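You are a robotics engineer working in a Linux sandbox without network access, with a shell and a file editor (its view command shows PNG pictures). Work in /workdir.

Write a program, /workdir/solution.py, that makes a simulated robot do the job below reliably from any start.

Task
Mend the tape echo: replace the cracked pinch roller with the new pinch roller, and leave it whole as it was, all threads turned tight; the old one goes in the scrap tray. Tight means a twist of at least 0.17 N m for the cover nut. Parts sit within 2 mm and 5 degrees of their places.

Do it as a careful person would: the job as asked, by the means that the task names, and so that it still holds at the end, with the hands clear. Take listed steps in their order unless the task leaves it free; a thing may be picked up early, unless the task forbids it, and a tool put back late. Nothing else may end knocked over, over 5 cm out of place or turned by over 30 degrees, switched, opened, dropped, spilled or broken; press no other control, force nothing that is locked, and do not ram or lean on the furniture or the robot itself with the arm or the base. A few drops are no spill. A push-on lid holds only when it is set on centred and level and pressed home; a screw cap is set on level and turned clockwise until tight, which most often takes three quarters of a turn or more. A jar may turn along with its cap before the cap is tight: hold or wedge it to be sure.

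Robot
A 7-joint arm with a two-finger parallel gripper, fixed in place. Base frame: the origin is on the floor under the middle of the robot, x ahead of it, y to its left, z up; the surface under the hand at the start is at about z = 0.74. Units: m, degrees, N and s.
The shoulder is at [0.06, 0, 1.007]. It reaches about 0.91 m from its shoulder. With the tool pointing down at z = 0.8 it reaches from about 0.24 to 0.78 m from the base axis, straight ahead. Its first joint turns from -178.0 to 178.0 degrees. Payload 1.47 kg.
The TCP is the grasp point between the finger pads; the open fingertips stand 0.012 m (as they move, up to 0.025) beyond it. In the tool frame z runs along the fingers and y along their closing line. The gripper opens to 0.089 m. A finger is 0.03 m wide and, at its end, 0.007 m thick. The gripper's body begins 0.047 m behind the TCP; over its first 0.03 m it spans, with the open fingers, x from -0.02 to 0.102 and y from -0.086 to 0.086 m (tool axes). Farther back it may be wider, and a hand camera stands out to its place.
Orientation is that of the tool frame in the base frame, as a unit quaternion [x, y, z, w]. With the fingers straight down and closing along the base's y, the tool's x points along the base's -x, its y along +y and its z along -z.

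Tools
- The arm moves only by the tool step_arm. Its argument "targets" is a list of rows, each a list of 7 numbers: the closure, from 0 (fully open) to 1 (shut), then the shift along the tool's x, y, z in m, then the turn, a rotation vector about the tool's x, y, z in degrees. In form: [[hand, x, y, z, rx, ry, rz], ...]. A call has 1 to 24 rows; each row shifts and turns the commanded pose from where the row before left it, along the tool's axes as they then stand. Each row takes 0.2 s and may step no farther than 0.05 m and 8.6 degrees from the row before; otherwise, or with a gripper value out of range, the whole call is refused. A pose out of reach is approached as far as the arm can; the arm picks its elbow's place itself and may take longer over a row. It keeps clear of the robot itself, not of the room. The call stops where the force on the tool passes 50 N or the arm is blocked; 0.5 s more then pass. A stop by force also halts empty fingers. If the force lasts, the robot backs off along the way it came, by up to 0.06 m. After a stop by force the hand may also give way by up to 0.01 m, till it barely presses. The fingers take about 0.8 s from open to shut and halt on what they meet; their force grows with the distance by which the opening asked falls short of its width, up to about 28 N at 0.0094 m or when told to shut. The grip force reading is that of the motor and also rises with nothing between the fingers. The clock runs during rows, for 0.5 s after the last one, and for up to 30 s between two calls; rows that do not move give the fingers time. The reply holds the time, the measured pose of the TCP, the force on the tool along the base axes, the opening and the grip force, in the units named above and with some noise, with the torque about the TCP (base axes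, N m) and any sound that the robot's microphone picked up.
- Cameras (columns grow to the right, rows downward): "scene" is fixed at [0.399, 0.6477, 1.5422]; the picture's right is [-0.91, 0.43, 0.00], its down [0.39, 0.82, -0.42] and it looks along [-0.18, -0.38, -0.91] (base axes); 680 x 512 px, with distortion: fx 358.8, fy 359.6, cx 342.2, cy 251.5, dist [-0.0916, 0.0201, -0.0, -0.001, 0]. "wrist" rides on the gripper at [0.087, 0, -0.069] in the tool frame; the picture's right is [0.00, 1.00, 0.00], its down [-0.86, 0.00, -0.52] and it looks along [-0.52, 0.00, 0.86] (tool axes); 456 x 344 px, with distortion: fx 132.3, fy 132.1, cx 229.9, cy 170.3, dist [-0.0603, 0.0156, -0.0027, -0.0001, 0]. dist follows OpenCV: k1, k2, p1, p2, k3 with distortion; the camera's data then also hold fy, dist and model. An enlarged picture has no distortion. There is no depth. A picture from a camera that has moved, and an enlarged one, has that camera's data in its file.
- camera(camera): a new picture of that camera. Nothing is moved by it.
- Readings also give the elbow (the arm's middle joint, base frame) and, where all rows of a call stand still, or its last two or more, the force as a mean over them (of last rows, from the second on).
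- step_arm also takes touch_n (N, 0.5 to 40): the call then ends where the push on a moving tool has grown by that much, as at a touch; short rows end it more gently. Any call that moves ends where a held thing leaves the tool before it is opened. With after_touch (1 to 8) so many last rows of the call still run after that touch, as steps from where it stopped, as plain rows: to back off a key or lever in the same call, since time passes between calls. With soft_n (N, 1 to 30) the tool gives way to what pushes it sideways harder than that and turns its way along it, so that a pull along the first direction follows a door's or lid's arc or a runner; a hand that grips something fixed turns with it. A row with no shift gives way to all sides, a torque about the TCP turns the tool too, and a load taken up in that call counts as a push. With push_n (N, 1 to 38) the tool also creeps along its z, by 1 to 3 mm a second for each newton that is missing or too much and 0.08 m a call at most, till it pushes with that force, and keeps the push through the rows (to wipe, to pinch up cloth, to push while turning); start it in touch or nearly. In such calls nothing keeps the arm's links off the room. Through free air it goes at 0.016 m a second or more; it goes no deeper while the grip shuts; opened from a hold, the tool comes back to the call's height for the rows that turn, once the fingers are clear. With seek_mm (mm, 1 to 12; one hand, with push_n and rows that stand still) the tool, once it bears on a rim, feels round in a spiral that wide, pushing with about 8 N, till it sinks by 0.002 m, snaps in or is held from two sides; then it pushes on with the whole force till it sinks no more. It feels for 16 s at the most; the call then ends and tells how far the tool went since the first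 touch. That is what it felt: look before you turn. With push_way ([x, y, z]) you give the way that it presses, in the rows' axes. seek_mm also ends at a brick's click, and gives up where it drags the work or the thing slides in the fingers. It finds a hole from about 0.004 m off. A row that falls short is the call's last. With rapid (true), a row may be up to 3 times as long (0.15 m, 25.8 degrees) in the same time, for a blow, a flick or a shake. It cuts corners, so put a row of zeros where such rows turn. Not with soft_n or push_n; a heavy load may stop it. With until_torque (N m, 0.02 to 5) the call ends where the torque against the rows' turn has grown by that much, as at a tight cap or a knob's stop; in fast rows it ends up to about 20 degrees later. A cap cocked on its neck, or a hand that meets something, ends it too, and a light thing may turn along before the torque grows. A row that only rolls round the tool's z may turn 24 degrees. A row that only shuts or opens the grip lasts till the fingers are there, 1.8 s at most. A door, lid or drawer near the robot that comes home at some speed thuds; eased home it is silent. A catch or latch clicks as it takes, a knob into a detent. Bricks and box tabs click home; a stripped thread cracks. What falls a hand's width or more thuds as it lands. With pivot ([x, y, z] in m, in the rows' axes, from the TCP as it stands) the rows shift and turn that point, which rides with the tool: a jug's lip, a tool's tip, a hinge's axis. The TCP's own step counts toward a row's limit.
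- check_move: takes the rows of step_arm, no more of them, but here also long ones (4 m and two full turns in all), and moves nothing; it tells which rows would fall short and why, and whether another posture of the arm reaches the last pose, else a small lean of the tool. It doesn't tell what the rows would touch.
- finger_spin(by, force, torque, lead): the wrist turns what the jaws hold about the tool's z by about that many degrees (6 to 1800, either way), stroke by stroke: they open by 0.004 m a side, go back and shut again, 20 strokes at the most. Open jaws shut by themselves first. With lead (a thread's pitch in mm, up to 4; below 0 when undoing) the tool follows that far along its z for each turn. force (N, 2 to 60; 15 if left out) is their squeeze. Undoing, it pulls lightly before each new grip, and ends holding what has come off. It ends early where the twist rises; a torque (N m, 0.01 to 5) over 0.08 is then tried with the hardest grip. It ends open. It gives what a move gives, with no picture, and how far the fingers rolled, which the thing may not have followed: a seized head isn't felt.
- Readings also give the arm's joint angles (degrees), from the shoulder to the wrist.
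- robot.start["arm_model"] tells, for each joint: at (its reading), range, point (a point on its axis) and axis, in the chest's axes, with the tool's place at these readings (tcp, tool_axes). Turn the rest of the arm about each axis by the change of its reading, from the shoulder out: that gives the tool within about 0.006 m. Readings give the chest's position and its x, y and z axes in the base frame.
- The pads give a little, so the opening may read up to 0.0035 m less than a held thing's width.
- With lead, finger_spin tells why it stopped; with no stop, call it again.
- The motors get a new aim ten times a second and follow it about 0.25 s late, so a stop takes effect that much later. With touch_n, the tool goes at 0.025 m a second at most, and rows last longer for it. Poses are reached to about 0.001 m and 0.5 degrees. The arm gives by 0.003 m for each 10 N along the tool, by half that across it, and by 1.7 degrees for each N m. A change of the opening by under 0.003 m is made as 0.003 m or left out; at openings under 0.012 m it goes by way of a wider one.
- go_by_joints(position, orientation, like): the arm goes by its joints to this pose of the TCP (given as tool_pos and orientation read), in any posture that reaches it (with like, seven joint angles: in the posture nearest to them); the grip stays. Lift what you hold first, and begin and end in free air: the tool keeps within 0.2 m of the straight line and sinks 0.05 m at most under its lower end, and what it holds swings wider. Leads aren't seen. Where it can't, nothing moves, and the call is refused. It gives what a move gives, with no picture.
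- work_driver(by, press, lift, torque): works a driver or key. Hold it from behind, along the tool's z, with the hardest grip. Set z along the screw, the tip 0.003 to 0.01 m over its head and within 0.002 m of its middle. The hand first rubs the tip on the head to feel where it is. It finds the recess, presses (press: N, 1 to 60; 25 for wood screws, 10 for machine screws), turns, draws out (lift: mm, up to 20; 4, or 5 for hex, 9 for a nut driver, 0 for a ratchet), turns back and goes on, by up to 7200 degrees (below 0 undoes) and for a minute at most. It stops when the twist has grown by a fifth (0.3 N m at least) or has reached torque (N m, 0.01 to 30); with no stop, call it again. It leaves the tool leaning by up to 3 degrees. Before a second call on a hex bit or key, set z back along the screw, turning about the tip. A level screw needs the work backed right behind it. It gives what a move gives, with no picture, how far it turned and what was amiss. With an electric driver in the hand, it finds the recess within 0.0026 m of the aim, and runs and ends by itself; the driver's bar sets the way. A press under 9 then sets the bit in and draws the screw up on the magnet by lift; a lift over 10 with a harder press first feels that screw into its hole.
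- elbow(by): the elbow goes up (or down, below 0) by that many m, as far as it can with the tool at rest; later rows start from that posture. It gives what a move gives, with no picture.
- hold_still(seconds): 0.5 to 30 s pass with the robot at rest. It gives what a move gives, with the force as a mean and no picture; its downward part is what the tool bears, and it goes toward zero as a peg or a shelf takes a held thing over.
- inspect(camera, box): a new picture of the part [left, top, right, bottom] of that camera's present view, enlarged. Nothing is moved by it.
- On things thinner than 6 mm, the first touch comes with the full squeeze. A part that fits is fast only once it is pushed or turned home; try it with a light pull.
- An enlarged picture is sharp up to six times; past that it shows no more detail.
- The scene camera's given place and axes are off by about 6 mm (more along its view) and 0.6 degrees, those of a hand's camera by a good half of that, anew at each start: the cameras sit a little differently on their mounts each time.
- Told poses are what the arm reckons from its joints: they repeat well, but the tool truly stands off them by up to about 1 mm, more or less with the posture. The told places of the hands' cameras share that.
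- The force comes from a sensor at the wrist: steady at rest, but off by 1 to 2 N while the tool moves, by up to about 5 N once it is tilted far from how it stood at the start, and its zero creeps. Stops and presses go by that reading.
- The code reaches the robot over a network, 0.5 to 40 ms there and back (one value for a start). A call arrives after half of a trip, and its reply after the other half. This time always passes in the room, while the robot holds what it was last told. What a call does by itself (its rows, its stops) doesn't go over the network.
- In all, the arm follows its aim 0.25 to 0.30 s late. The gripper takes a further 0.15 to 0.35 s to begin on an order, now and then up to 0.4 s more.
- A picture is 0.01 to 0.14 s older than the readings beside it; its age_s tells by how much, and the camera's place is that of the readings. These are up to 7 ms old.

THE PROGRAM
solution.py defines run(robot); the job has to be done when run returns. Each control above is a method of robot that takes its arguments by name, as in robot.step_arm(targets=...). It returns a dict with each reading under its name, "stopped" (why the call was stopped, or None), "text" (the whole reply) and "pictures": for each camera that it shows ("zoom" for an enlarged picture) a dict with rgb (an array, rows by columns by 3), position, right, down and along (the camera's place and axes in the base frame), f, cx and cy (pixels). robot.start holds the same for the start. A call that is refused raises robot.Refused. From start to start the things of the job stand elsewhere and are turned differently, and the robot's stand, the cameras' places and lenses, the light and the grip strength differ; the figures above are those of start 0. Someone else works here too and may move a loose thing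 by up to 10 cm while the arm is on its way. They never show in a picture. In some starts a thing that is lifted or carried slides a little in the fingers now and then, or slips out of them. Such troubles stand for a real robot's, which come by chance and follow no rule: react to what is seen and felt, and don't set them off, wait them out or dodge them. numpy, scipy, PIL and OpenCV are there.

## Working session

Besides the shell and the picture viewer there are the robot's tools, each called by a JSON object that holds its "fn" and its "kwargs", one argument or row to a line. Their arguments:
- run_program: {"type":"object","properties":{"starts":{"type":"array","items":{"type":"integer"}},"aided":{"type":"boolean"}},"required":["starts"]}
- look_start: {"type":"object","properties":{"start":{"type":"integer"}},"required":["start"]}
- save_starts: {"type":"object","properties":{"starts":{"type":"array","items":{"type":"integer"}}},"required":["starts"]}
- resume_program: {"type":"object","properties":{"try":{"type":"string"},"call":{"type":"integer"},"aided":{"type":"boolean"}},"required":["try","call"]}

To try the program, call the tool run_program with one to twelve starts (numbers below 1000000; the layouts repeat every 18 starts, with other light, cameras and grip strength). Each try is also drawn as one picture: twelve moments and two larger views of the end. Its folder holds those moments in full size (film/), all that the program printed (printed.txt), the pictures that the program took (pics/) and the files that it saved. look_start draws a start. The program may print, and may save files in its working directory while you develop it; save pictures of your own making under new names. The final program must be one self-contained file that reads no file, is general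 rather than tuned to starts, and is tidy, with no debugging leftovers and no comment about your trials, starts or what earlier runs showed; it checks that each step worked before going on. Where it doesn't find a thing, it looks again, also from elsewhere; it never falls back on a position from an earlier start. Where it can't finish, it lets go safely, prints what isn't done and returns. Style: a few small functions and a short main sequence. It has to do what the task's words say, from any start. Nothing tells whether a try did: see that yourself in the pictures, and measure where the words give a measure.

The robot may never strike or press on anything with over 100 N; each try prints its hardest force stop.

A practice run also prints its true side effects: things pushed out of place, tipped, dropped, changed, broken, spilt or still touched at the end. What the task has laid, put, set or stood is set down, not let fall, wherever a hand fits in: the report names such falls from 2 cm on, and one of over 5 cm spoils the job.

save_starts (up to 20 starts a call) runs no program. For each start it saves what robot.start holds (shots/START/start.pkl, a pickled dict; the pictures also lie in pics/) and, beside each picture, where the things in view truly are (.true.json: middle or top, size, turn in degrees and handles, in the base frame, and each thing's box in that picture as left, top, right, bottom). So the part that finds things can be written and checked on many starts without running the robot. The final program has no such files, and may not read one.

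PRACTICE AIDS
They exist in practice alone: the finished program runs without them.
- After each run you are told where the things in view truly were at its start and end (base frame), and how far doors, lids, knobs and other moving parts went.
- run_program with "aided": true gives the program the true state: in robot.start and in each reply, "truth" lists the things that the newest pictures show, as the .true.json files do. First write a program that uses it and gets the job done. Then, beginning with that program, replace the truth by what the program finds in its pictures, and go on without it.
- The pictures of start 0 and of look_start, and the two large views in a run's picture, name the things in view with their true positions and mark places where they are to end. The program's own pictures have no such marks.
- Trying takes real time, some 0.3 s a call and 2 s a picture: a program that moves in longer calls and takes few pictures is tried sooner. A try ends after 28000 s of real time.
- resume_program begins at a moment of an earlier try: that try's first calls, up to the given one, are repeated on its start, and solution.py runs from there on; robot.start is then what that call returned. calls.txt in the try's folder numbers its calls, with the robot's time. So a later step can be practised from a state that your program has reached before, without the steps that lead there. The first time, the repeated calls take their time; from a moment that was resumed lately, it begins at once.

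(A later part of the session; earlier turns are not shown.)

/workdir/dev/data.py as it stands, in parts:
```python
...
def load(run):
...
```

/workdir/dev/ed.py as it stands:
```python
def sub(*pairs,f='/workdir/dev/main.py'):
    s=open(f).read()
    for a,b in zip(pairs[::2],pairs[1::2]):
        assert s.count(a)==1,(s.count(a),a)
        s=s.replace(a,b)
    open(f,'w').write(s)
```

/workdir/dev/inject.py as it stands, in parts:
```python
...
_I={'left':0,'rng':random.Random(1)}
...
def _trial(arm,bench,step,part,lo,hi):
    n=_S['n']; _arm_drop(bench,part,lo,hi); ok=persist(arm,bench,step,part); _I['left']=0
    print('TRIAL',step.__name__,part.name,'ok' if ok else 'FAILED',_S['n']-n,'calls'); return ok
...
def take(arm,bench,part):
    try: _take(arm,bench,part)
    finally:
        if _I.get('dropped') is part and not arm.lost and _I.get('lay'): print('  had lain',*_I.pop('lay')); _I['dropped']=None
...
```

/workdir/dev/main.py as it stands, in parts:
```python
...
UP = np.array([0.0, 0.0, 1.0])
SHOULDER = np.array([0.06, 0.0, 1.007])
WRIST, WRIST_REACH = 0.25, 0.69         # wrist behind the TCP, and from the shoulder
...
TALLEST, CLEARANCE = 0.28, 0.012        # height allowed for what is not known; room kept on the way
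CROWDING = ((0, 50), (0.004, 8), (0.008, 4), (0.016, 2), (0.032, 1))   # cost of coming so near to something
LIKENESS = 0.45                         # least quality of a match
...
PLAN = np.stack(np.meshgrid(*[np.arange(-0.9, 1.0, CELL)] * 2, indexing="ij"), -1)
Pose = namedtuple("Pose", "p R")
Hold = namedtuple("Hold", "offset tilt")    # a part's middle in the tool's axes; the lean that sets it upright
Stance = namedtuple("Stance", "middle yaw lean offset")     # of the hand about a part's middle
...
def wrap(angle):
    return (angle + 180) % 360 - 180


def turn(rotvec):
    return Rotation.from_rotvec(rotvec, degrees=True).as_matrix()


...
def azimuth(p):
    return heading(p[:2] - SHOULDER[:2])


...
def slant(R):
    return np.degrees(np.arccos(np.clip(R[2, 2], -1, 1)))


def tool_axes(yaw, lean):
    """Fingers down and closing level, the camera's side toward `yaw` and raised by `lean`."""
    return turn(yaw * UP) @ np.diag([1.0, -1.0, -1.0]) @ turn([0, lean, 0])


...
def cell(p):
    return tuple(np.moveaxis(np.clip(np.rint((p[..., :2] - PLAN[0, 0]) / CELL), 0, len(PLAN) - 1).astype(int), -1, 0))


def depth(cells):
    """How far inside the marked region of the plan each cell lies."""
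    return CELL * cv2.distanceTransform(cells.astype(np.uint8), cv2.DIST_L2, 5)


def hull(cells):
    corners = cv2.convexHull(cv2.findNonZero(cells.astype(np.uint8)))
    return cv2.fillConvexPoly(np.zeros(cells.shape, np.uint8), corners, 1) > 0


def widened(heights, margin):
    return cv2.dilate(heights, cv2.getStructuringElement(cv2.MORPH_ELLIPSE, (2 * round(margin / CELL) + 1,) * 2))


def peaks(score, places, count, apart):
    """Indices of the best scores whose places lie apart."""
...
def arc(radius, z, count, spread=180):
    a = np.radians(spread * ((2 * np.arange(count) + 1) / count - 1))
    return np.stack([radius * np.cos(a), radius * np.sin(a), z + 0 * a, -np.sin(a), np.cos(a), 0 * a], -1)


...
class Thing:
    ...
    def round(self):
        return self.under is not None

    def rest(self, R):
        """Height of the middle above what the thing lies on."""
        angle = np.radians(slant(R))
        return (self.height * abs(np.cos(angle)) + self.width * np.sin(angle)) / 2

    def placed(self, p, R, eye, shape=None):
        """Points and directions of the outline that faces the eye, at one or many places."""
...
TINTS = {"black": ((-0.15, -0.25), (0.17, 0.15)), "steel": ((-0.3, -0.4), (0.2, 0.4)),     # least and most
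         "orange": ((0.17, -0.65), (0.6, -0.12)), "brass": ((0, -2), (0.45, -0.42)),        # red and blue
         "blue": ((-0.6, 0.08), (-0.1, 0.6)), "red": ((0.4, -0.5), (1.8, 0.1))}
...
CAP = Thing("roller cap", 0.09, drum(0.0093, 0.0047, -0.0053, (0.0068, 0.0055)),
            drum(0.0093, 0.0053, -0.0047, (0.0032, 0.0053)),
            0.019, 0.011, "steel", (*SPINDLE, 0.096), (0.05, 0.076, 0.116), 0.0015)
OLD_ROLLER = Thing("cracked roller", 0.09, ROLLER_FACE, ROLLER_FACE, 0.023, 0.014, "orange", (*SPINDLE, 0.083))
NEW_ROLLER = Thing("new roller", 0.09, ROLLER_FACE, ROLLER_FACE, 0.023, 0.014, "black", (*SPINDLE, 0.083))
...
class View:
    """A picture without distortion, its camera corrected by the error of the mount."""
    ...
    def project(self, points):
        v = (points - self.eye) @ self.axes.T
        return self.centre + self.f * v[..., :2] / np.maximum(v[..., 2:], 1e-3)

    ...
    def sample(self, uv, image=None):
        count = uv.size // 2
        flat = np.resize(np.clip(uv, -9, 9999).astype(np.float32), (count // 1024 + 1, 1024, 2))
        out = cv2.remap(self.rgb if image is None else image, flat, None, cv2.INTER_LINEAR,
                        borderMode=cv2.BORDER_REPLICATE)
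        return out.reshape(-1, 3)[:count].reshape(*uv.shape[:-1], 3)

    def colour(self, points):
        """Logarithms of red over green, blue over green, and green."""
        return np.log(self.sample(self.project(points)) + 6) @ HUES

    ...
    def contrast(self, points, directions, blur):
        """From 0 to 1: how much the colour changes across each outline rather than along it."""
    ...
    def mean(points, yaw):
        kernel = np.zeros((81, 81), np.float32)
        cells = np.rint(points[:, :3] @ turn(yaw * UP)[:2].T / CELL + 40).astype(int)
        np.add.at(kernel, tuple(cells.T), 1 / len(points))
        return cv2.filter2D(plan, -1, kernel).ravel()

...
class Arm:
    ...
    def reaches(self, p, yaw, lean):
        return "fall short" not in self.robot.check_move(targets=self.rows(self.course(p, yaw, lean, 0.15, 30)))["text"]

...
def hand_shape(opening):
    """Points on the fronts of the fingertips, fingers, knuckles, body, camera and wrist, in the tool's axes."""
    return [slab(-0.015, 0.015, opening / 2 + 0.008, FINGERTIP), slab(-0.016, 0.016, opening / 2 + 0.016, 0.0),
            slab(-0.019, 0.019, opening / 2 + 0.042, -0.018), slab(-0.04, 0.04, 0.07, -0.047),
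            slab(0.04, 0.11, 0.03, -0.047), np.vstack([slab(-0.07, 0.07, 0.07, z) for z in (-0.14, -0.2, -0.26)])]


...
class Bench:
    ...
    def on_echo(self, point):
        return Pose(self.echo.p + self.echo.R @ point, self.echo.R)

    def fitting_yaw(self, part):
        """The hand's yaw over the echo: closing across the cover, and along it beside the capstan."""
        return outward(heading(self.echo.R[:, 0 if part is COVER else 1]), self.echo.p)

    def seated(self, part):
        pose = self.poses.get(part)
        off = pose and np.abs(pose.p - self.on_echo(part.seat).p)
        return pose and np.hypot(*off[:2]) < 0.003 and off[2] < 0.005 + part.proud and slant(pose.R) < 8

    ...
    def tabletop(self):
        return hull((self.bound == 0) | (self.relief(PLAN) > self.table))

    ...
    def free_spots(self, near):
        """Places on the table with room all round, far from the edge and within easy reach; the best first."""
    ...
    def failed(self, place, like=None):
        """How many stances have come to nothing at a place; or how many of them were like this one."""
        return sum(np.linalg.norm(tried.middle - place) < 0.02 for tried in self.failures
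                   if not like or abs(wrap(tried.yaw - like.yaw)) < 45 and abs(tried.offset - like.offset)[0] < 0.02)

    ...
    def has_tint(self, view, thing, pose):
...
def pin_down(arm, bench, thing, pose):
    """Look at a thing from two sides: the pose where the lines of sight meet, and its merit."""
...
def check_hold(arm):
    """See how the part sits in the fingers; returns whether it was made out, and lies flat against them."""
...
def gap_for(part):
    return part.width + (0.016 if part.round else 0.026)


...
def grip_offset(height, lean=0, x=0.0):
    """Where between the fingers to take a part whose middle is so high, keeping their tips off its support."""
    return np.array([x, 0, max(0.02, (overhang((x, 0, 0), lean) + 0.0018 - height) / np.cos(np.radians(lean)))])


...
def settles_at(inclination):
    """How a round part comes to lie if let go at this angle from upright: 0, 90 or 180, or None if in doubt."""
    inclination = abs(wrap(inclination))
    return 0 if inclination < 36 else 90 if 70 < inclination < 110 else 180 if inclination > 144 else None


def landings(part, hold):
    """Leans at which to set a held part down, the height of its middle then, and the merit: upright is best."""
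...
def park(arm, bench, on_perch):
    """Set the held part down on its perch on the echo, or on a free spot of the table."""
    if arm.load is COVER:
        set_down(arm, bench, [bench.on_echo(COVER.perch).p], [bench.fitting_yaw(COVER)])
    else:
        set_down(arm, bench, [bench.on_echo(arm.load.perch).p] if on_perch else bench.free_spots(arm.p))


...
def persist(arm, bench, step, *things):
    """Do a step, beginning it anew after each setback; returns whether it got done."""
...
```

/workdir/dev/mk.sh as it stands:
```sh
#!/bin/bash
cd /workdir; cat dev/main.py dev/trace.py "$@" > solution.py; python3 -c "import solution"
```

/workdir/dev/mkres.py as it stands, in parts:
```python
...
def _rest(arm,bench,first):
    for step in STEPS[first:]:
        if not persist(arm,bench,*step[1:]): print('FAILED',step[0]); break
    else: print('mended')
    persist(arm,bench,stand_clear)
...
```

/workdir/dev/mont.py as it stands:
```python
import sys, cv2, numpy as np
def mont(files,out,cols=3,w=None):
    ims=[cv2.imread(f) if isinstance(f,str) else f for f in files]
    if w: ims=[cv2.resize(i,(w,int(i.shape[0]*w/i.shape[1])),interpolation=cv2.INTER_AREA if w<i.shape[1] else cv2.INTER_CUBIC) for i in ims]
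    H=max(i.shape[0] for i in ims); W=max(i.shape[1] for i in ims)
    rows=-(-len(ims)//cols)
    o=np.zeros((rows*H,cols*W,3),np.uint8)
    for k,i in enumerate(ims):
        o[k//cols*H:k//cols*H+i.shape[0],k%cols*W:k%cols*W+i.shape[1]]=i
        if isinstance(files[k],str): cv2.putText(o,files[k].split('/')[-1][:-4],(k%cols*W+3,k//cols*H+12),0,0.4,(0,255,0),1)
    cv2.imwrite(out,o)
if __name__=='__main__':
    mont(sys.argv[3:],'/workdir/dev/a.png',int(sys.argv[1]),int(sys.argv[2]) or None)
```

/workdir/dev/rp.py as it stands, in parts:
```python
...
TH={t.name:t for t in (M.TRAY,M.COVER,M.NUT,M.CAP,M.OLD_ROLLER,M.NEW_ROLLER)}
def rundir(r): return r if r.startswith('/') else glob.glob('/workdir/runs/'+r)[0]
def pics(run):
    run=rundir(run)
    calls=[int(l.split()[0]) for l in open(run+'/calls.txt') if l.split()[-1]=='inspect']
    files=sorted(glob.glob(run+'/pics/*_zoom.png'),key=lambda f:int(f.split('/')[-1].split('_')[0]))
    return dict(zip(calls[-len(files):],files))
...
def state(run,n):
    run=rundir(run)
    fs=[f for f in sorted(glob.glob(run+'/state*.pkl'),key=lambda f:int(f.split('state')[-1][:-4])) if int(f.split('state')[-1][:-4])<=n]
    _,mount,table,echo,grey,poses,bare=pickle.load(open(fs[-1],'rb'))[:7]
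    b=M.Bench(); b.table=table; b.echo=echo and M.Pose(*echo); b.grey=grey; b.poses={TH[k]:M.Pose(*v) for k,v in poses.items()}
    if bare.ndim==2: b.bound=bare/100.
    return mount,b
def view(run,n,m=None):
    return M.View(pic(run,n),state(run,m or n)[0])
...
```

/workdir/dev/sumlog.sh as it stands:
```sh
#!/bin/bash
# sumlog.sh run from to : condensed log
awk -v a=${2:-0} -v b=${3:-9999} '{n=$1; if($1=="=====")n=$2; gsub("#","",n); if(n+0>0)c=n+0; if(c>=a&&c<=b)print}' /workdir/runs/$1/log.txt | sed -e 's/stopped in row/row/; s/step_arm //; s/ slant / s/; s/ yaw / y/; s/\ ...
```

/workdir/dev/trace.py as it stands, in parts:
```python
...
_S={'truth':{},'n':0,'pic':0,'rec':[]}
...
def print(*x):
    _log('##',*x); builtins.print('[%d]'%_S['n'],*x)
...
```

View /workdir/dev/a.png

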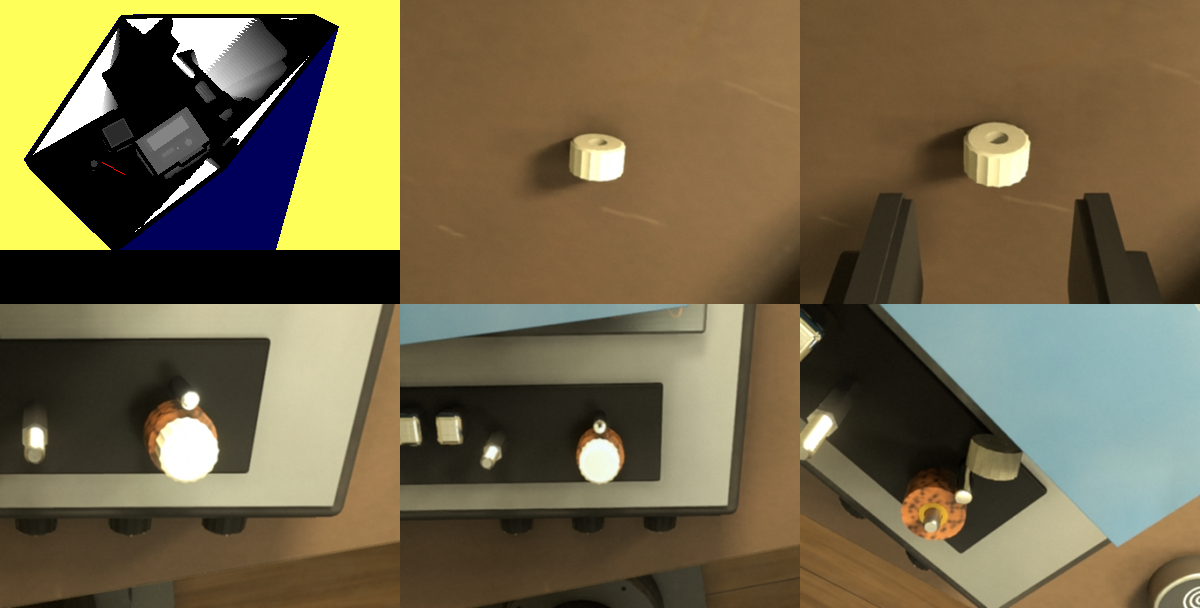

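```bash
cd /workdir && python3 - <<'EOF'
import sys; sys.path.insert(0,'dev')
from ed import sub
sub('''        aisle = hull(top | (np.linalg.norm(PLAN, axis=-1) < 0.1)) & (depth(top) < 0.02)
        return np.where(aisle | (depth(~known) < 0.016), z, self.table + self.bound)
''','''        reach = hull(top | (np.linalg.norm(PLAN, axis=-1) < 0.1))
        from_aisle = np.where(reach, depth(depth(reach & ~top) < 0.01), 1)      # lines of sight miss the table there
        bound = np.minimum(self.bound, np.select([from_aisle < 0.03, from_aisle < 0.08], [0, 0.03], TALLEST))
        return np.where(depth(~known) < 0.016, z, self.table + bound)
''',
'''    if quality < LIKENESS or not bench.has_tint(view, thing, pose):''',
'''    if quality < LIKENESS - 0.03 * min(bench.searches[thing], 3) or not bench.has_tint(view, thing, pose):''',
'''    """Poses of a thing at the places that look different since the last survey of the echo."""''',
'''    """Poses of a part in its seat, and at the places that look different since the last survey of the echo."""''',
'''    return [Pose(places[i], np.eye(3)) for i in peaks(score, places, 5, 0.02) if score[i] > 0.04]''',
'''    changed = [Pose(places[i], np.eye(3)) for i in peaks(score, places, 5, 0.02) if score[i] > 0.04]
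    return [bench.on_echo(thing.seat)] + changed''',
'''def best_stance(arm, bench, part, stances):
    """Of the stances, each with its merit, the least hemmed in that the arm reaches; noted as being tried."""
    heights, shape, rated = bench.heights(part), hand_shape(gap_for(part)), []
    grounds = [(widened(heights, margin), cost) for margin, cost in CROWDING]
    for stance, merit in stances:
        R, twist = tool_axes(stance.yaw, stance.lean), abs(wrap(stance.yaw - azimuth(stance.middle)))
        p = stance.middle - R @ stance.offset
        if twist < 152 and np.linalg.norm(p - WRIST * R[:, 2] - SHOULDER) < WRIST_REACH + 0.02:
            pieces = [(points[:, 2] + 0.002, cell(points)) for points in (p + piece @ R.T for piece in shape)]
            crowding = sum(cost * (z < ground[cells]).any() for z, cells in pieces for ground, cost in grounds)
            rated.append((merit - crowding - 30 * bench.failed(stance.middle, stance) - twist / 100, p, stance))
    for _, p, stance in sorted(rated, key=lambda entry: -entry[0])[:25]:
        if all(arm.reaches(p + rise * UP, stance.yaw, stance.lean) for rise in (0, 0.06)):
''','''def hindrances(bench, part):
    """A function that tells how much a stance about a part is hemmed in, twisted, out of reach or tried in vain."""
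    def hindrance(stance):
        R, twist = tool_axes(stance.yaw, stance.lean), abs(wrap(stance.yaw - azimuth(stance.middle)))
        p = stance.middle - R @ stance.offset
        if twist > 152 or np.linalg.norm(p - WRIST * R[:, 2] - SHOULDER) > WRIST_REACH + 0.02:
            return 1000
        pieces = [(points[:, 2] + 0.002, cell(points)) for points in (p + piece @ R.T for piece in shape)]
        crowding = sum(cost * (z < ground[cells]).any() for z, cells in pieces for ground, cost in grounds)
        return crowding + twist / 100 + 30 * bench.failed(stance.middle, stance)

    heights, shape = bench.heights(part), hand_shape(gap_for(part))
    grounds = [(widened(heights, margin), cost) for margin, cost in CROWDING]
    return hindrance


def best_stance(arm, bench, part, stances):
    """Of the stances, each with its merit, the least hindered that the arm reaches; noted as being tried."""
    hindrance = hindrances(bench, part)
    for stance, _ in sorted(stances, key=lambda entry: hindrance(entry[0]) - entry[1])[:25]:
        p = stance.middle - tool_axes(stance.yaw, stance.lean) @ stance.offset
        if hindrance(stance) < 1000 and all(arm.reaches(p + rise * UP, stance.yaw, stance.lean) for rise in (0, 0.06)):
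''',
'''    if bench.seated(part):
        return [(Stance(middle, bench.fitting_yaw(part), 0, grip_offset(part.height / 2)), 0)]
    stances = []
''','''    if bench.seated(part):
        return [(Stance(middle, bench.fitting_yaw(part), 0, grip_offset(part.height / 2)), 0)]
    return loose_grips(part, middle, R)


def loose_grips(part, middle, R):
    """The ways to take a loose round part; one that lies wrong is best taken so that it can be tipped."""
    stances = []
''',
'''    """The ways to take a part, with their merits; one that lies wrong is best taken so that it can be tipped."""''',
'''    """The ways to take a part, with their merits."""''',
'''    part = arm.load
    stances = [(Stance(place + height * UP, yaw, lean, arm.hold.offset), merit - 3 * rank)
               for lean, height, merit in landings(part, arm.hold) for rank, place in enumerate(places) for yaw in yaws]
    middle, yaw, lean, offset = best_stance(arm, bench, part, stances)
''','''    part = arm.load
    middle, yaw, lean, offset = best_stance(arm, bench, part, placings(bench, part, arm.hold, places, yaws))
''',
'''    inclination = wrap(arm.hold.tilt - lean)
    lie = turn(yaw * UP) @ turn([0, np.sign(inclination) * (settles_at(inclination) or 0), 0])
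''','''    lie = let_go(arm.hold, yaw, lean)
''',
'''def reach_for(arm, bench, part):''','''def let_go(hold, yaw, lean):
    """The axes with which a part comes to lie if let go at this yaw and lean."""
    inclination = wrap(hold.tilt - lean)
    return turn(yaw * UP) @ turn([0, np.sign(inclination) * (settles_at(inclination) or 0), 0])


def placings(bench, part, hold, places, yaws):
    """The ways to set a part down, with their merits; one left on its edge needs room to be tipped further."""
    hindrance, stances = hindrances(bench, part), []
    for (lean, height, merit), (rank, place), yaw in product(landings(part, hold), enumerate(places), yaws):
        lie = let_go(hold, yaw, lean)
        if part is not OLD_ROLLER and abs(slant(lie) - 90) < 1:
            merit += 30 + max(worth - hindrance(grip) for grip, worth in loose_grips(part, place + part.rest(lie) * UP, lie))
        stances.append((Stance(place + height * UP, yaw, lean, hold.offset), merit - 3 * rank))
    return stances


def reach_for(arm, bench, part):''')
EOF
cat > /tmp/t.py <<'EOF'
import sys,time; sys.path.insert(0,'dev')
from rp import *
from mont import mont
ims=[]
for run,n in (('033_start16',314),('026_start13',112),('026_start10',112),('024_start3',112),('024_start0',112),('024_start7',112)):
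    mount,b=state(run,n); H=b.heights()
    im=np.clip((H-b.table)*800+(H>b.table)*40,0,255).astype('u1'); im=cv2.cvtColor(im,cv2.COLOR_GRAY2BGR); im[~b.tabletop(),0]=90
    sp=b.free_spots(b.echo.p)
    for p in sp: cv2.circle(im,tuple(int(x) for x in((p[1]+.9)/M.CELL,(p[0]+.9)/M.CELL)),3,(0,0,255),-1)
    ims.append(im[225:,75:][::-1,::-1].copy())
    t=time.time(); hold=M.Hold(np.array([0.0112,0,0.0235]),150.7); st=M.placings(b,M.CAP,hold,sp,range(0,360,15)); h=M.hindrances(b,M.CAP)
    best=sorted(st,key=lambda e:h(e[0])-e[1])[:3]
    print(run,len(st),'%.1fs'%(time.time()-t),[(s.middle.round(2).tolist()[:2],int(M.wrap(s.yaw-M.azimuth(s.middle))),int(s.lean),int(m),int(h(s))) for s,m in best])
mont(ims,'dev/a.png',3,400)
EOF
python3 /tmp/t.py
```

```text
033_start16 672 4.6s [([0.27, 0.47], -21, 54, -48, 1), ([0.27, 0.47], -21, 54, -48, 1), ([0.27, 0.47], -36, 54, -48, 1)]
026_start13 672 4.7s [([0.48, 0.34], -128, 42, -62, 1), ([0.48, 0.34], -143, 42, -62, 2), ([0.48, 0.34], -113, 42, -66, 2)]
026_start10 672 4.6s [([0.36, 0.3], 90, 42, -53, 1), ([0.36, 0.3], -59, 42, -55, 0), ([0.36, 0.3], -74, 42, -53, 2)]
024_start3 672 4.8s [([0.54, 0.3], -32, 54, -61, 2), ([0.54, 0.3], -32, 54, -61, 2), ([0.54, 0.3], -17, 54, -57, 7)]
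024_start0 672 4.9s [([0.29, 0.42], 28, 54, -50, 2), ([0.29, 0.42], 28, 54, -50, 2), ([0.29, 0.42], -136, 54, -51, 2)]
024_start7 672 4.8s [([0.57, 0.26], -11, 54, -52, 0), ([0.57, 0.26], -11, 54, -52, 0), ([0.57, 0.26], -11, 42, -55, 0)]
```

View /workdir/dev/a.png

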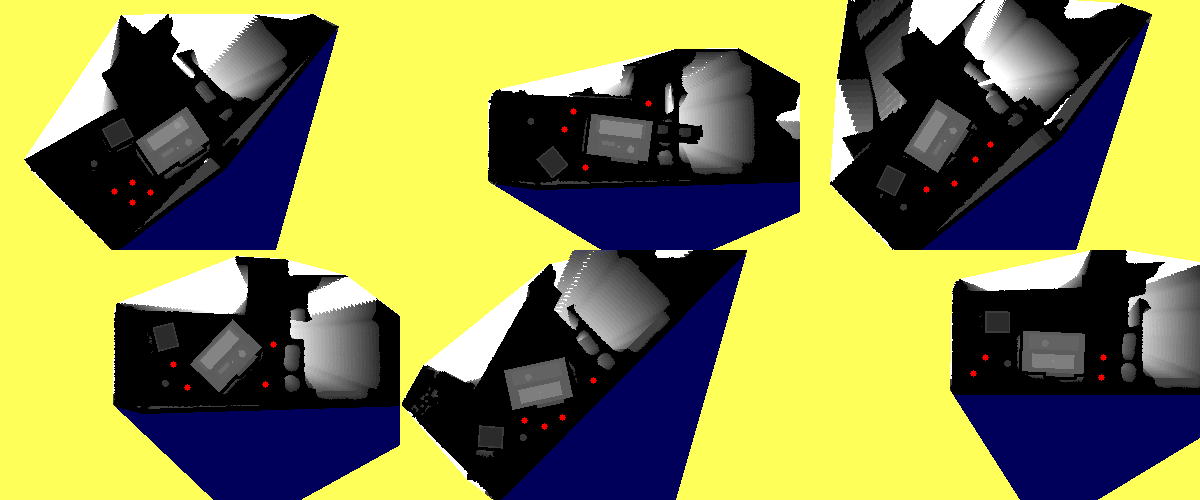

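```bash
cd /workdir && cat > dev/x5.py <<'EOF'
def to_table(arm,bench,part):
    if not arm.load: take(arm,bench,part)
    check_hold(arm); park(arm,bench,False)
def experiment(arm,bench):
    _I['rng'].seed(_S['n']+int(arm.p[0]*1e4)+1)
    ok=True
    for i in range(3):
        ok=ok and _trial(arm,bench,lay_aside,CAP,0.01,0.10) and _trial(arm,bench,press_on,CAP,0.03,0.15)
    ok=ok and persist(arm,bench,lay_aside,CAP) and _trial(arm,bench,scrap,OLD_ROLLER,0.01,0.3)
    for i in range(3):
        ok=ok and _trial(arm,bench,put_back,NEW_ROLLER,0.02,0.45) and _trial(arm,bench,to_table,NEW_ROLLER,0.01,0.25)
    if ok: _rest(arm,bench,8)
    else: persist(arm,bench,stand_clear)
EOF
python3 dev/mkres.py 026_start13 112 inject.py x5.py
```

```text
(no output)
```

{"fn": "resume_program", "kwargs": {
  "try": "026_start13",
  "call": 112,
  "aided": true
}}

```text
start 13: the program ran to its end; ended at 2891 s after 1831 calls; force stops 0; side effects: none; picture: runs/034_start13/film.png
truly, at the start (base frame, m): tape echo middle [0.447, 0.119, 0.8], turned -97.0 degrees; new pinch roller middle [0.513, 0.474, 0.747], turned 156.0 degrees; head cover middle [0.412, 0.123, 0.827], turned -97.0 degrees; cover nut middle [0.412, 0.123, 0.855], turned -97.0 degrees; scrap tray top [0.35, 0.387, 0.744], turned -141.0 degrees; scrap tray middle [0.35, 0.387, 0.753], turned -141.0 degrees
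truly, at the end (base frame, m): tape echo middle [0.447, 0.119, 0.8], turned -97.0 degrees; new pinch roller middle [0.516, 0.458, 0.751], turned 46.0 degrees; head cover middle [0.5, 0.114, 0.835], turned -90.0 degrees; roller cap middle [0.481, 0.065, 0.861], turned -97.0 degrees; cracked pinch roller middle [0.35, 0.387, 0.751], turned -61.0 degrees; scrap tray top [0.35, 0.387, 0.744], turned -141.0 degrees; tape echo time knob middle [0.359, 0.13, 0.778], turned to 135.0 degrees (shut 0.0, open 270.0); tape echo repeat knob middle [0.353, 0.088, 0.778], turned to 135.0 degrees (shut 0.0, open 270.0); tape echo mix knob middle [0.348, 0.047, 0.778], turned to 135.0 degrees (shut 0.0, open 270.0); badge tin middle [0.37, -0.065, 0.749], turned -78.0 degrees; memory stick pack middle [0.47, -0.065, 0.748], turned -6.0 degrees; scrap tray middle [0.35, 0.387, 0.753], turned -141.0 degrees; cased cassette middle [0.6, -0.079, 0.775], turned 0.0 degrees; blue card box left front ear middle [0.382, -0.151, 0.741], turned to -0.0 degrees (shut 90.0, open 0.0); blue card box left side middle [0.483, -0.151, 0.741], turned to 0.0 degrees (shut 90.0, open 0.0); tape echo leaflet middle [0.708, 0.27, 0.873], turned -93.0 degrees
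truly, parts that move: tape echo time knob turns from 0 (shut) to 270 (open) degrees: 135 at the start, 135 to 135 on the way, 135 at the end; tape echo repeat knob turns from 0 (shut) to 270 (open) degrees: 135 at the start, 135 to 135 on the way, 135 at the end; tape echo mix knob turns from 0 (shut) to 270 (open) degrees: 135 at the start, 135 to 135 on the way, 135 at the end; blue card box left front ear turns from 90 (shut) to 0 (open) degrees: -0 at the start, -0 to -0 on the way, -0 at the end; blue card box left side turns from 90 (shut) to 0 (open) degrees: 0 at the start, 0 to 0 on the way, 0 at the end; blue card box left back ear turns from 90 (shut) to 0 (open) degrees: 0 at the start, 0 to 0 on the way, 0 at the end; blue card box front wall turns from 90 (shut) to 0 (open) degrees: -0 at the start, -0 to -0 on the way, -0 at the end; blue card box left lid wing turns from 90 (shut) to 0 (open) degrees: 0 at the start, 0 to 0 on the way, 0 at the end
[135] Setback: injected drop of the roller cap
[165]   had lain [48. 32. 74.] 14
[165] Setback: something is in the hand's way
[193] TRIAL lay_aside roller cap ok 79 calls
[213] Setback: injected drop of the roller cap
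[248]   had lain [-186.   35.    5.] 0
[272] TRIAL press_on roller cap ok 79 calls
[293] Setback: injected drop of the roller cap
[327]   had lain [ 50.  57. 121.] 0
[337] TRIAL lay_aside roller cap ok 65 calls
[368] Setback: injected drop of the roller cap
[401]   had lain [51. -5. 97.] 0
[420] TRIAL press_on roller cap ok 83 calls
[441] Setback: injected drop of the roller cap
[475]   had lain [ 53.  57. 121.] 0
[485] TRIAL lay_aside roller cap ok 65 calls
[504] Setback: injected drop of the roller cap
[534]   had lain [46. 35. 71.] 180
[534] Setback: something is in the hand's way
[623] TRIAL press_on roller cap ok 138 calls
[671] Setback: injected drop of the cracked roller
[705]   had lain [-151.  -64.    7.] 0
[717] TRIAL scrap cracked roller ok 69 calls
[737] Setback: injected drop of the new roller
[896] Setback: the new roller is not to be seen
[1086] Setback: the new roller is not to be seen
[1280] Setback: the new roller is not to be seen
[1318]   had lain [-344.   62.   11.] 90
[1318] Setback: the new roller does not lie as it did
[1514] Setback: the new roller is not to be seen
[1728] Setback: the new roller is not to be seen
[1941] Setback: the new roller is not to be seen
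[1941] TRIAL put_back new roller FAILED 1224 calls
```

```bash
cd /workdir && dev/sumlog.sh 034_start13 728 790 150 | grep -v "track\|hold_still" | head -50; dev/sumlog.sh 034_start13 1290 1320 150 | grep -v "track\|hold_still" | tail -12
```

```text
 #729 new roller q 0.89 [0.5129 0.4741 0.7474] s0 y35.0 err [-0.1 0.1 0.4] tilt 0 M 0.68 
 #734 new roller q 0.87 [0.513 0.4736 0.7595] s0 y50.7 err [-0. -0.4 0.5] tilt 1 hold [0.3 0.1 20.1] tilt 0.3 kept 0.87 slid 0.87
 735 {} t 1120.8 [0.4978, 0.4216, 0.8058] F [0.4, -0.4, -0.1] w 0.0 gf 22.7 row 6: the held thing left the tool 
!! DROP 737 new roller at [-306. 50. 45.] None 0.0
## Setback: injected drop of the new roller
 744 changes new roller ['err [-116.4 -383. 72.3] tilt 90', 'err [-203.9 -395.2 -3.7] tilt 90', 'err [-75.9 -405.2 61.8] tilt 90', 'err [-221.9 -415.2
 #745 new roller q 0.22 [0.3223 0.0576 0.7473] s0 y-95.7 err [-193.7 -400.4 -3.7] tilt 90 M 0.00 D 0.00
 #746 new roller q 0.45 [0.2879 0.0502 0.7537] s57 y-179.7 err [-228.1 -407.8 2.7] tilt 90 M 0.35 D 0.00
 #747 new roller q 0.17 [0.3162 0.0739 0.7473] s0 y-139.9 err [-199.8 -384.1 -3.7] tilt 90 M 0.00 D 0.00
 #748 new roller q 0.28 [0.4481 0.073 0.8677] s90 y174.5 err [-67.9 -385. 116.7] tilt 90 M 0.00 D 0.00
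 #749 new roller q 0.36 [0.4004 0.0733 0.8233] s0 y-17.2 err [-115.6 -384.7 72.3] tilt 90 M 0.00 D 0.00
 #750 new roller q 0.28 [0.4384 0.058 0.8173] s90 y175.8 err [-77.6 -400. 66.3] tilt 90 M 0.00 D 0.00
 #752 new roller q 0.40 [0.2871 0.0403 0.7537] s58 y-179.7 err [-228.9 -417.7 2.7] tilt 90 M 0.00 D 0.00
 752 pin_down new roller [0.2871 0.0403 0.7537] err [-228.9 -417.7 2.7] tilt 90 M 0.00
 #755 new roller q 0.69 [0.516 0.4585 0.7517] s90 y-43.8 err [0. 0.5 0.7] tilt 90 M 0.59 D 0.00
 #756 new roller q 0.27 [0.5483 0.4039 0.7518] s90 y-3.6 err [32.3 -54.1 0.8] tilt 90 M 0.00 D 0.00
 #757 new roller q 0.28 [0.5068 0.4499 0.7518] s90 y-45.1 err [-9.2 -8.1 0.8] tilt 90 M 0.00 D 0.00
 #758 new roller q 0.42 [0.5266 0.4496 0.7518] s90 y136.4 err [10.6 -8.4 0.8] tilt 90 M 0.00 D 0.00
 #760 new roller q 0.75 [0.5158 0.4581 0.7506] s90 y-43.7 err [-0.2 0.1 -0.4] tilt 90 M 0.57 D 0.00
 #763 new roller q 0.87 [0.5163 0.4577 0.7503] s90 y-43.6 err [0.3 -0.3 -0.7] tilt 90 M 0.00 D 0.00
 763 pin_down new roller [0.5163 0.4577 0.7503] err [0.3 -0.3 -0.7] tilt 90 M 0.00
 #772 new roller q 0.54 [0.4303 0.1664 0.8398] s90 y-19.4 err [-85.7 -291.6 88.8] tilt 90 M 0.28 D 0.00
 #773 new roller q 0.57 [0.4317 0.1856 0.8398] s90 y-5.4 err [-84.3 -272.4 88.8] tilt 90 M 0.23 D 0.00
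 #774 new roller q 0.57 [0.4317 0.1857 0.8398] s90 y-5.9 err [-84.3 -272.3 88.8] tilt 90 M 0.22 D 0.00
 #775 new roller q 0.42 [0.6132 0.1692 0.7518] s90 y-12.1 err [ 97.2 -288.8 0.8] tilt 90 M 0.00 D 0.00
 #776 new roller q 0.43 [0.4805 0.075 0.8697] s60 y8.2 err [-35.5 -383. 118.7] tilt 90 M 0.00 D 0.00
 #777 new roller q 0.49 [0.4321 0.1846 0.8208] s90 y-89.0 err [-83.9 -273.4 69.8] tilt 90 M 0.18 D 0.00
 #779 new roller q 0.34 [0.3991 0.0742 0.8163] s0 y-131.8 err [-116.9 -383.8 65.3] tilt 90 M 0.00 D 0.00
 #781 new roller q 0.33 [0.4693 0.0084 0.8173] s90 y82.9 err [-46.7 -449.6 66.3] tilt 90 M 0.00 D 0.00
 #790 new roller q 0.46 [0.4319 0.143 0.8398] s90 y-97.5 err [-84.1 -315. 88.8] tilt 90 M 0.26 D 0.00
 1299 pin_down new roller [0.423 0.1535 0.8198] err [-93. -304.5 68.8] tilt 90 M -0.15
 #1301 new roller q 0.47 [0.3915 0.0805 0.8289] s56 y172.9 err [-124.5 -377.5 77.9] tilt 90 M 0.34 D 0.00
 #1304 new roller q 0.42 [0.3868 0.0823 0.8264] s90 y-120.8 err [-129.2 -375.7 75.4] tilt 90 M 0.22 D 0.00
 1305 pin_down new roller [0.3881 0.0816 0.8208] err [-127.9 -376.4 69.8] tilt 90 M 0.28
 #1308 tape echo q 0.98 [0.4116 0.1239 0.7404] s0 y-97.1 
 #1308 tape echo q 0.46 [0.4103 0.1239 0.7404] s0 y-97.1 
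 #1310 new roller q 0.31 [0.3977 0.0729 0.8163] s0 y21.2 err [-118.3 -385.1 65.3] tilt 90 M 0.00 
 #1312 new roller q 0.38 [0.3898 0.0853 0.8208] s90 y173.4 err [-126.2 -372.7 69.8] tilt 90 M 0.19 
 1314 best_stance new roller at [0.3898 0.0853 0.8208] rel 21 lean 0 x 0.011 [15, 3, 7, 0, 0, 0]
 #1318 new roller q 0.41 [0.383 0.0905 0.8227] s55 y175.2 err [-133. -367.5 71.7] tilt 90 M 0.23 
## had lain [-344. 62. 11.] 90
## Setback: the new roller does not lie as it did
```

```bash
cd /workdir && python3 dev/rp.py 034_start13 3 400 755 760 763 && cat > /tmp/t.py <<'EOF'
import sys,time; sys.path.insert(0,'dev')
from rp import *
run='034_start13'
rec=pickle.load(open(rundir(run)+'/rec.pkl','rb')); mount,b=state(run,717); print(b.grey)
for r in rec:
    if r[1]=='new roller' and np.linalg.norm(r[2]-(0.516,0.458,0.751))<0.003 or r[0] in (729,):
        v=view(run,r[0]); th=M.NEW_ROLLER; pose=M.Pose(r[2],r[3])
        patch = np.vstack([M.arc(0.37 * th.width, 0.45 * th.height, 16), M.arc(th.width / 2, 0, 6, 60)])
        c=v.colour(th.placed(*pose,v.eye,patch)[0]); 
        print(r[0],'%.2f'%r[4],(np.median(c,0)[:2]-b.grey).round(2),np.median(v.sample(v.project(th.placed(*pose,v.eye,patch)[0])),0))
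EOF
python3 /tmp/t.py | head -20
```

```text
[ 0.052  -0.2615]
729 0.89 [ 0.   -0.04] [42.9438 40.4502 28.6895]
755 0.69 [ 0.14 -0.17] [59.0659 47.665  29.3047]
760 0.75 [ 0.08 -0.11] [52.4668 46.707  32.041 ]
763 0.87 [ 0.05 -0.17] [33.0254 28.0234 12.627 ]
919 0.68 [ 0.13 -0.17] [59.4004 47.4004 28.6094]
924 0.77 [ 0.11 -0.12] [49.3984 44.3159 27.9004]
927 0.87 [ 0.04 -0.14] [37.8594 29.6924 16.7861]
969 0.71 [ 0.04 -0.07] [51.7393 48.0356 32.251 ]
978 0.77 [ 0.09 -0.11] [49.4189 43.0391 27.9355]
981 0.86 [ 0.06 -0.17] [34.7651 27.293  13.2896]
1104 0.68 [ 0.14 -0.14] [54.5513 42.981  26.1719]
1109 0.75 [ 0.07 -0.11] [51.5938 46.7344 29.9883]
1112 0.86 [ 0.05 -0.21] [29.7725 25.6602 11.8599]
1389 0.71 [ 0.01 -0.07] [54.0352 49.1719 33.3208]
1397 0.75 [ 0.08 -0.11] [54.9375 47.5312 32.1924]
1400 0.86 [ 0.06 -0.19] [30.8911 26.1582 11.9531]
1767 0.73 [ 0.04 -0.03] [52.1553 45.563  32.5566]
1778 0.78 [ 0.12 -0.12] [59.2178 52.9404 36.4771]
1781 0.87 [ 0.03 -0.18] [40.4785 34.0928 14.6562]
```

View /workdir/dev/a.png

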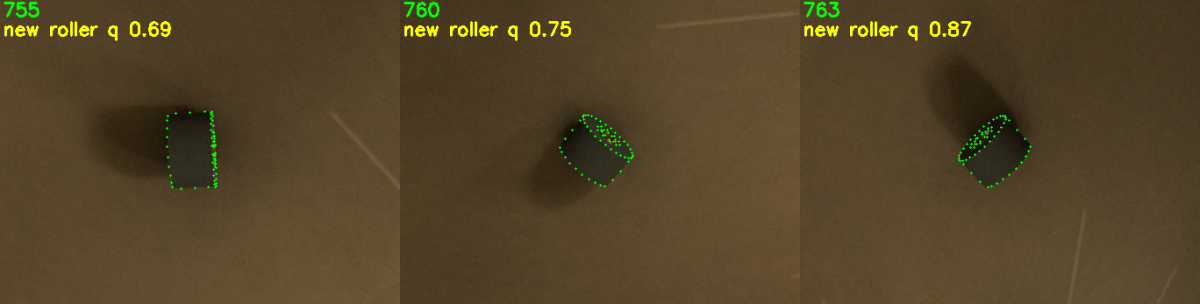

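```bash
cd /workdir && cat > dev/tints2.py <<'EOF'
import sys,time,os; sys.path.insert(0,'/workdir/dev')
from rp import *
NAMES={'cracked roller':'cracked pinch roller','new roller':'new pinch roller'}
out=[]
for rd in sorted(glob.glob('/workdir/runs/0[2-9][0-9]_*')):
    if not os.path.exists(rd+'/rec.pkl') or int(rd.split('/')[-1][:3])<24: continue
    try: rec=pickle.load(open(rd+'/rec.pkl','rb')); P=pics(rd); _,b=state(rd,99999)
    except Exception as e: print(rd,e); continue
    for r in rec:
        th=TH.get(r[1]); t=r[9].get(NAMES.get(r[1],r[1]))
        if not th or not th.round or not t or r[0] not in P or r[4]<0.36: continue
        v=M.View(dict(rgb=cv2.imread(P[r[0]])[:,:,::-1],f=r[7],cx=r[8][0],cy=r[8][1],position=r[5],right=r[6][0],down=r[6][1],along=r[6][2]),np.zeros(6))
        pose=M.Pose(r[2],r[3]); err=np.linalg.norm(r[2]-t['centre'])
        patch = np.vstack([M.arc(0.37 * th.width, 0.45 * th.height, 16), M.arc(th.width / 2, 0, 6, 60)])
        rgb=v.sample(v.project(th.placed(*pose,v.eye,patch)[0]))
        pts,d=th.placed(*pose,v.eye)
        pat=np.mean([v.contrast(pose.p+s*(pts-pose.p),d,1.5) for s in (0.65,0.8,1.3,1.5)])
        out.append((rd.split('/')[-1],r[0],r[1],err,r[4],M.slant(r[3]),rgb,b.grey,pat,t['tilt']))
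pickle.dump(out,open('/tmp/tints.pkl','wb'))
EOF
python3 dev/tints2.py; cat > /tmp/t.py <<'EOF'
import sys; sys.path.insert(0,'dev')
from rp import *
out=pickle.load(open('/tmp/tints.pkl','rb'))
for off in (6,):
  for name in ('new roller','cracked roller','roller cap','cover nut'):
    th=TH[name]
    for lab,sel in (('flat',lambda o:o[3]<0.004 and abs(o[5]-90)>60),('edge',lambda o:o[3]<0.004 and abs(o[5]-90)<=60),('false',lambda o:o[3]>0.02)):
        O=[o for o in out if o[2]==name and sel(o)]
        if not O: continue
        T=np.array([np.median(np.log(o[6]+off)@M.HUES,0)[:2]-o[7] for o in O]); ok=(np.clip(T,*M.TINTS[th.tint])==T).all(1)
        pc=lambda x:np.percentile(x,[0,5,50,95,100]).round(2)
        print(name,lab,len(O),'pass %.2f'%ok.mean(),'r',pc(T[:,0]),'b',pc(T[:,1]),'q',pc([o[4] for o in O]),'M',pc([o[4]-o[8] for o in O]))
EOF
python3 /tmp/t.py
```

```text
new roller flat 138 pass 1.00 r [-0.03 -0.01  0.03  0.07  0.12] b [-0.2  -0.14 -0.05 -0.    0.04] q [0.69 0.73 0.83 0.92 0.95] M [0.38 0.48 0.57 0.66 0.71]
new roller edge 18 pass 0.67 r [-0.01 -0.01  0.01  0.08  0.09] b [-0.3  -0.28 -0.04  0.01  0.02] q [0.68 0.68 0.76 0.87 0.87] M [0.53 0.54 0.59 0.7  0.71]
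new roller false 408 pass 0.94 r [-0.17 -0.03  0.02  0.16  0.62] b [-0.77 -0.24 -0.07  0.03  0.21] q [0.36 0.37 0.48 0.7  0.78] M [-0.04  0.1   0.24  0.45  0.56]
cracked roller flat 86 pass 0.99 r [0.1  0.24 0.36 0.42 0.46] b [-0.48 -0.44 -0.34 -0.21 -0.08] q [0.61 0.72 0.82 0.92 0.94] M [0.44 0.51 0.57 0.68 0.7 ]
roller cap flat 408 pass 1.00 r [-0.14 -0.11 -0.04  0.04  0.08] b [-0.24 -0.12  0.06  0.23  0.28] q [0.43 0.5  0.73 0.88 0.93] M [0.25 0.3  0.5  0.62 0.67]
roller cap edge 94 pass 1.00 r [-0.23 -0.23  0.06  0.12  0.17] b [-0.33 -0.27 -0.15  0.21  0.22] q [0.4  0.4  0.54 0.76 0.78] M [0.2  0.24 0.35 0.56 0.58]
roller cap false 685 pass 0.92 r [-0.22 -0.02  0.03  0.28  1.2 ] b [-0.77 -0.24 -0.08  0.09  0.28] q [0.36 0.38 0.5  0.67 0.74] M [-0.06  0.04  0.21  0.36  0.54]
cover nut flat 177 pass 0.99 r [-0.02  0.14  0.26  0.29  0.31] b [-1.26 -1.14 -1.   -0.69 -0.4 ] q [0.62 0.68 0.76 0.82 0.87] M [0.37 0.41 0.52 0.62 0.65]
```

```bash
cd /workdir && python3 - <<'EOF'
import sys; sys.path.insert(0,'dev')
from ed import sub
sub('''LIKENESS - 0.03 * min(bench.searches[thing], 3) or''','''LIKENESS - thing.faint or''',
'''    proud: float = 0.0          # how far above its seat it rests until pressed or turned home
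''','''    proud: float = 0.0          # how far above its seat it rests until pressed or turned home
    faint: float = 0.0          # how much weaker its outline may be, as it mirrors what is round it
''',
'''(0.05, 0.076, 0.116), 0.0015)''','''(0.05, 0.076, 0.116), 0.0015, 0.07)''',
'''"black": ((-0.15, -0.25), (0.17, 0.15))''','''"black": ((-0.15, -0.42), (0.17, 0.15))''',
'''"orange": ((0.17, -0.65), (0.6, -0.12)), "brass": ((0, -2), (0.45, -0.42)),  ''','''"orange": ((0.1, -0.7), (0.6, -0.05)), "brass": ((-0.1, -2), (0.45, -0.35)), ''',
'''"steel": ((-0.3, -0.4), (0.2, 0.4)),  ''','''"steel": ((-0.3, -0.45), (0.22, 0.4)),''',
'''((changes, 0.2), (nearby, 0.3))''','''((changes, 0.28), (nearby, 0.35))''',
'''0.44 - 0.05 * min(bench.searches[thing], 4))''','''0.44 - 0.04 * min(bench.searches[thing], 4))''',
'''        if merit > standard - 0.1:
            pose, merit = pin_down(arm, bench, thing, pose)
            if merit > standard:
''','''        if merit + thing.faint > standard - 0.1:
            pose, merit = pin_down(arm, bench, thing, pose)
            if merit + thing.faint > standard:
''')
EOF
dev/sumlog.sh 034_start13 155 195 170 | grep -v "hold_still" | head -30;  dev/sumlog.sh 034_start13 525 600 170 | grep "best_stance\|Setb\|touch\|hold \[" | head -30
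```

```text
 #155 tape echo q 0.97 [0.4117 0.124 0.7403] s0 y-97.1 
 #155 tape echo q 0.58 [0.4168 0.1233 0.7403] s0 y-97.1 
 #157 roller cap q 0.61 [0.4378 0.0727 0.8148] s15 y-4.1 err [0.8 0.7 0.8] tilt 14 M 0.43 
 159 best_stance roller cap at [0.4376 0.0725 0.8136] rel 21 lean 45 x -0.011 [65, 15, 15, 3, 0, 0]
 #163 roller cap q 0.79 [0.4373 0.0722 0.8148] s15 y-7.9 err [0.3 0.2 0.8] tilt 14 M 0.54 
 165 {'touch_n': 5} t 391.5 [0.4254, 0.0741, 0.8416] F [0.2, -0.4, 0.4] w 0.0348 gf 0.0 row 4: touch 
## had lain [48. 32. 74.] 14
## Setback: something is in the hand's way
 166 track [0. -3.1 -0.1] F [-0.2, -8.2, 0.3] [0.4254, 0.071, 0.8415] 1
 167 track [0.1 3.3 0. ] F [0.4, -0.3, 0.0] [0.4255, 0.0743, 0.8715] 8
 #168 roller cap q 0.76 [0.4372 0.0722 0.8147] s15 y-8.0 err [0.2 0.2 0.7] tilt 14 M 0.52 
 #171 tape echo q 0.99 [0.4116 0.124 0.7403] s0 y-97.1 
 #171 tape echo q 0.43 [0.4096 0.1156 0.7404] s0 y174.6 
 #173 roller cap q 0.77 [0.4376 0.0728 0.8148] s15 y-9.1 err [0.6 0.8 0.8] tilt 14 M 0.56 
 175 best_stance roller cap at [0.4374 0.0726 0.8136] rel -149 lean -15 x 0.000 [65, 65, 7, 0, 0, 0]
 #179 roller cap q 0.69 [0.4372 0.0726 0.8148] s14 y-1.4 err [0.2 0.6 0.8] tilt 14 M 0.40 
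 181 {'touch_n': 5} t 413.4 [0.4332, 0.0735, 0.8376] F [0.6, -0.2, 0.6] w 0.0352 gf 0.1 row 5: touch 
 #184 roller cap q 0.73 [0.4372 0.0721 0.8252] s12 y-21.3 err [1.2 0.1 0.2] tilt 14 hold [2. 0.2 24.6] tilt -27.6 kept 0.71 slid 0.73
 186 best_stance roller cap at [0.48 0.34 0.7466] rel -51 lean -28 x 0.002 [0, 0, 0, 0, 0, 0]
 #188 roller cap q 0.68 [0.4788 0.3402 0.7842] s0 y161.9 err [-0.2 0.2 0.2] tilt 3 hold [2. 0.2 24.6] tilt -27.6 kept 0.68 slid 0.65
 190 {'touch_n': 2.5} t 429.3 [0.4808, 0.35, 0.7696] F [-0.1, -0.4, 1.0] w 0.0188 gf 27.8 row 11: touch 
 #193 roller cap q 0.89 [0.4812 0.3404 0.7459] s0 y78.4 err [0.2 0.4 0.9] tilt 0 M 0.64 
## TRIAL lay_aside roller cap ok 79 calls
===== 193 press_on roller cap t 432.2
 528 best_stance roller cap at [0.4414 0.0742 0.8113] rel 21 lean 45 x -0.011 [65, 15, 65, 3, 0, 0]
 534 {'touch_n': 5} t 855.7 [0.424, 0.0768, 0.8446] F [-0.1, -1.0, 0.7] w 0.0352 gf 0.1 row 3: touch 
## Setback: something is in the hand's way
 543 best_stance roller cap at [0.4411 0.0743 0.8113] rel -149 lean -30 x 0.011 [65, 65, 15, 3, 3, 0]
 549 {'touch_n': 5} t 877.5 [0.44, 0.0757, 0.838] F [-0.2, -0.4, 0.3] w 0.0352 gf 0.0 row 5: touch 
 #552 roller cap q 0.70 [0.4418 0.0746 0.8236] s179 y-26.4 err [0.8 0.6 -0.4] tilt 180 hold [11.6 0.1 24.2] tilt 150.6 kept 0.70 slid 0.61
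 554 best_stance roller cap at [0.468 0.32 0.7586] rel 128 lean 42 x 0.012 [0, 0, 0, 0, 0, 0]
 #557 roller cap q 0.72 [0.4681 0.32 0.7971] s109 y-90.0 err [0.1 0. 0.1] tilt 109 hold [11.9 0. 24.2] tilt 151.3 kept 0.72 slid 0.58
 559 {'touch_n': 2.5} t 899.5 [0.4683, 0.3456, 0.7688] F [0.4, -0.5, 0.4] w 0.0177 gf 28.4 row 12: touch 
 595 best_stance roller cap at [0.4744 0.3427 0.7458] rel -0 lean 0 x 0.000 [0, 0, 0, 0, 0, 0]
```

```bash
cd /workdir && cat > dev/x6.py <<'EOF'
def to_table(arm,bench,part):
    if not arm.load: take(arm,bench,part)
    check_hold(arm); park(arm,bench,False)
def experiment(arm,bench):
    _I['rng'].seed(_S['n']+int(arm.p[0]*1e4)+2)
    ok=_trial(arm,bench,scrap,OLD_ROLLER,0.01,0.2)
    for i in range(5):
        ok=ok and _trial(arm,bench,put_back,NEW_ROLLER,0.02,0.5) and _trial(arm,bench,to_table,NEW_ROLLER,0.01,0.25)
    if ok: _rest(arm,bench,8)
    else: persist(arm,bench,stand_clear)
EOF
python3 dev/mkres.py 026_start13 137 inject.py x6.py
```

```text
(no output)
```

{"fn": "resume_program", "kwargs": {
  "try": "026_start13",
  "call": 137,
  "aided": true
}}

```text
start 13: the program ran to its end; ended at 1155 s after 600 calls; force stops 0; side effects: none; picture: runs/035_start13/film.png
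truly, at the start (base frame, m): tape echo middle [0.447, 0.119, 0.8], turned -97.0 degrees; new pinch roller middle [0.513, 0.474, 0.747], turned 156.0 degrees; head cover middle [0.412, 0.123, 0.827], turned -97.0 degrees; cover nut middle [0.412, 0.123, 0.855], turned -97.0 degrees; scrap tray top [0.35, 0.387, 0.744], turned -141.0 degrees; scrap tray middle [0.35, 0.387, 0.753], turned -141.0 degrees
truly, at the end (base frame, m): 
truly, parts that move: tape echo time knob turns from 0 (shut) to 270 (open) degrees: 135 at the start, 135 to 135 on the way, 135 at the end; tape echo repeat knob turns from 0 (shut) to 270 (open) degrees: 135 at the start, 135 to 135 on the way, 135 at the end; tape echo mix knob turns from 0 (shut) to 270 (open) degrees: 135 at the start, 135 to 135 on the way, 135 at the end; blue card box left side turns from 90 (shut) to 0 (open) degrees: 0 at the start, 0 to 0 on the way, 0 at the end; blue card box left front ear turns from 90 (shut) to 0 (open) degrees: -0 at the start, -0 to -0 on the way, -0 at the end; blue card box left lid wing turns from 90 (shut) to 0 (open) degrees: 0 at the start, 0 to 0 on the way, 0 at the end; blue card box front wall turns from 90 (shut) to 0 (open) degrees: -0 at the start, -0 to -0 on the way, -0 at the end; blue card box left back ear turns from 90 (shut) to 0 (open) degrees: 0 at the start, 0 to 0 on the way, 0 at the end
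[162] Setback: injected drop of the cracked roller
[197]   had lain [-29. -82.   7.] 176
[209] TRIAL scrap cracked roller ok 70 calls
[229] Setback: injected drop of the new roller
[263]   had lain [-360.   57.    7.] 0
[276] TRIAL put_back new roller ok 67 calls
[297] Setback: injected drop of the new roller
[330]   had lain [-360.   57.    7.] 0
[339] TRIAL to_table new roller ok 63 calls
[359] Setback: injected drop of the new roller
[399]   had lain [-360.   57.    7.] 0
[438] TRIAL put_back new roller ok 99 calls
[459] Setback: injected drop of the new roller
[491]   had lain [-360.   57.    7.] 0
[500] TRIAL to_table new roller ok 62 calls
[520] Setback: injected drop of the new roller
[659]   had lain [-360.   58.    7.] 0
[659] Setback: something is in the hand's way
[671] Setback: something is in the hand's way
[685] Setback: something is in the hand's way
[697] Setback: something is in the hand's way
[709] Setback: something is in the hand's way
[723] Setback: something is in the hand's way
[735] Setback: something is in the hand's way
[735] TRIAL put_back new roller FAILED 235 calls
```

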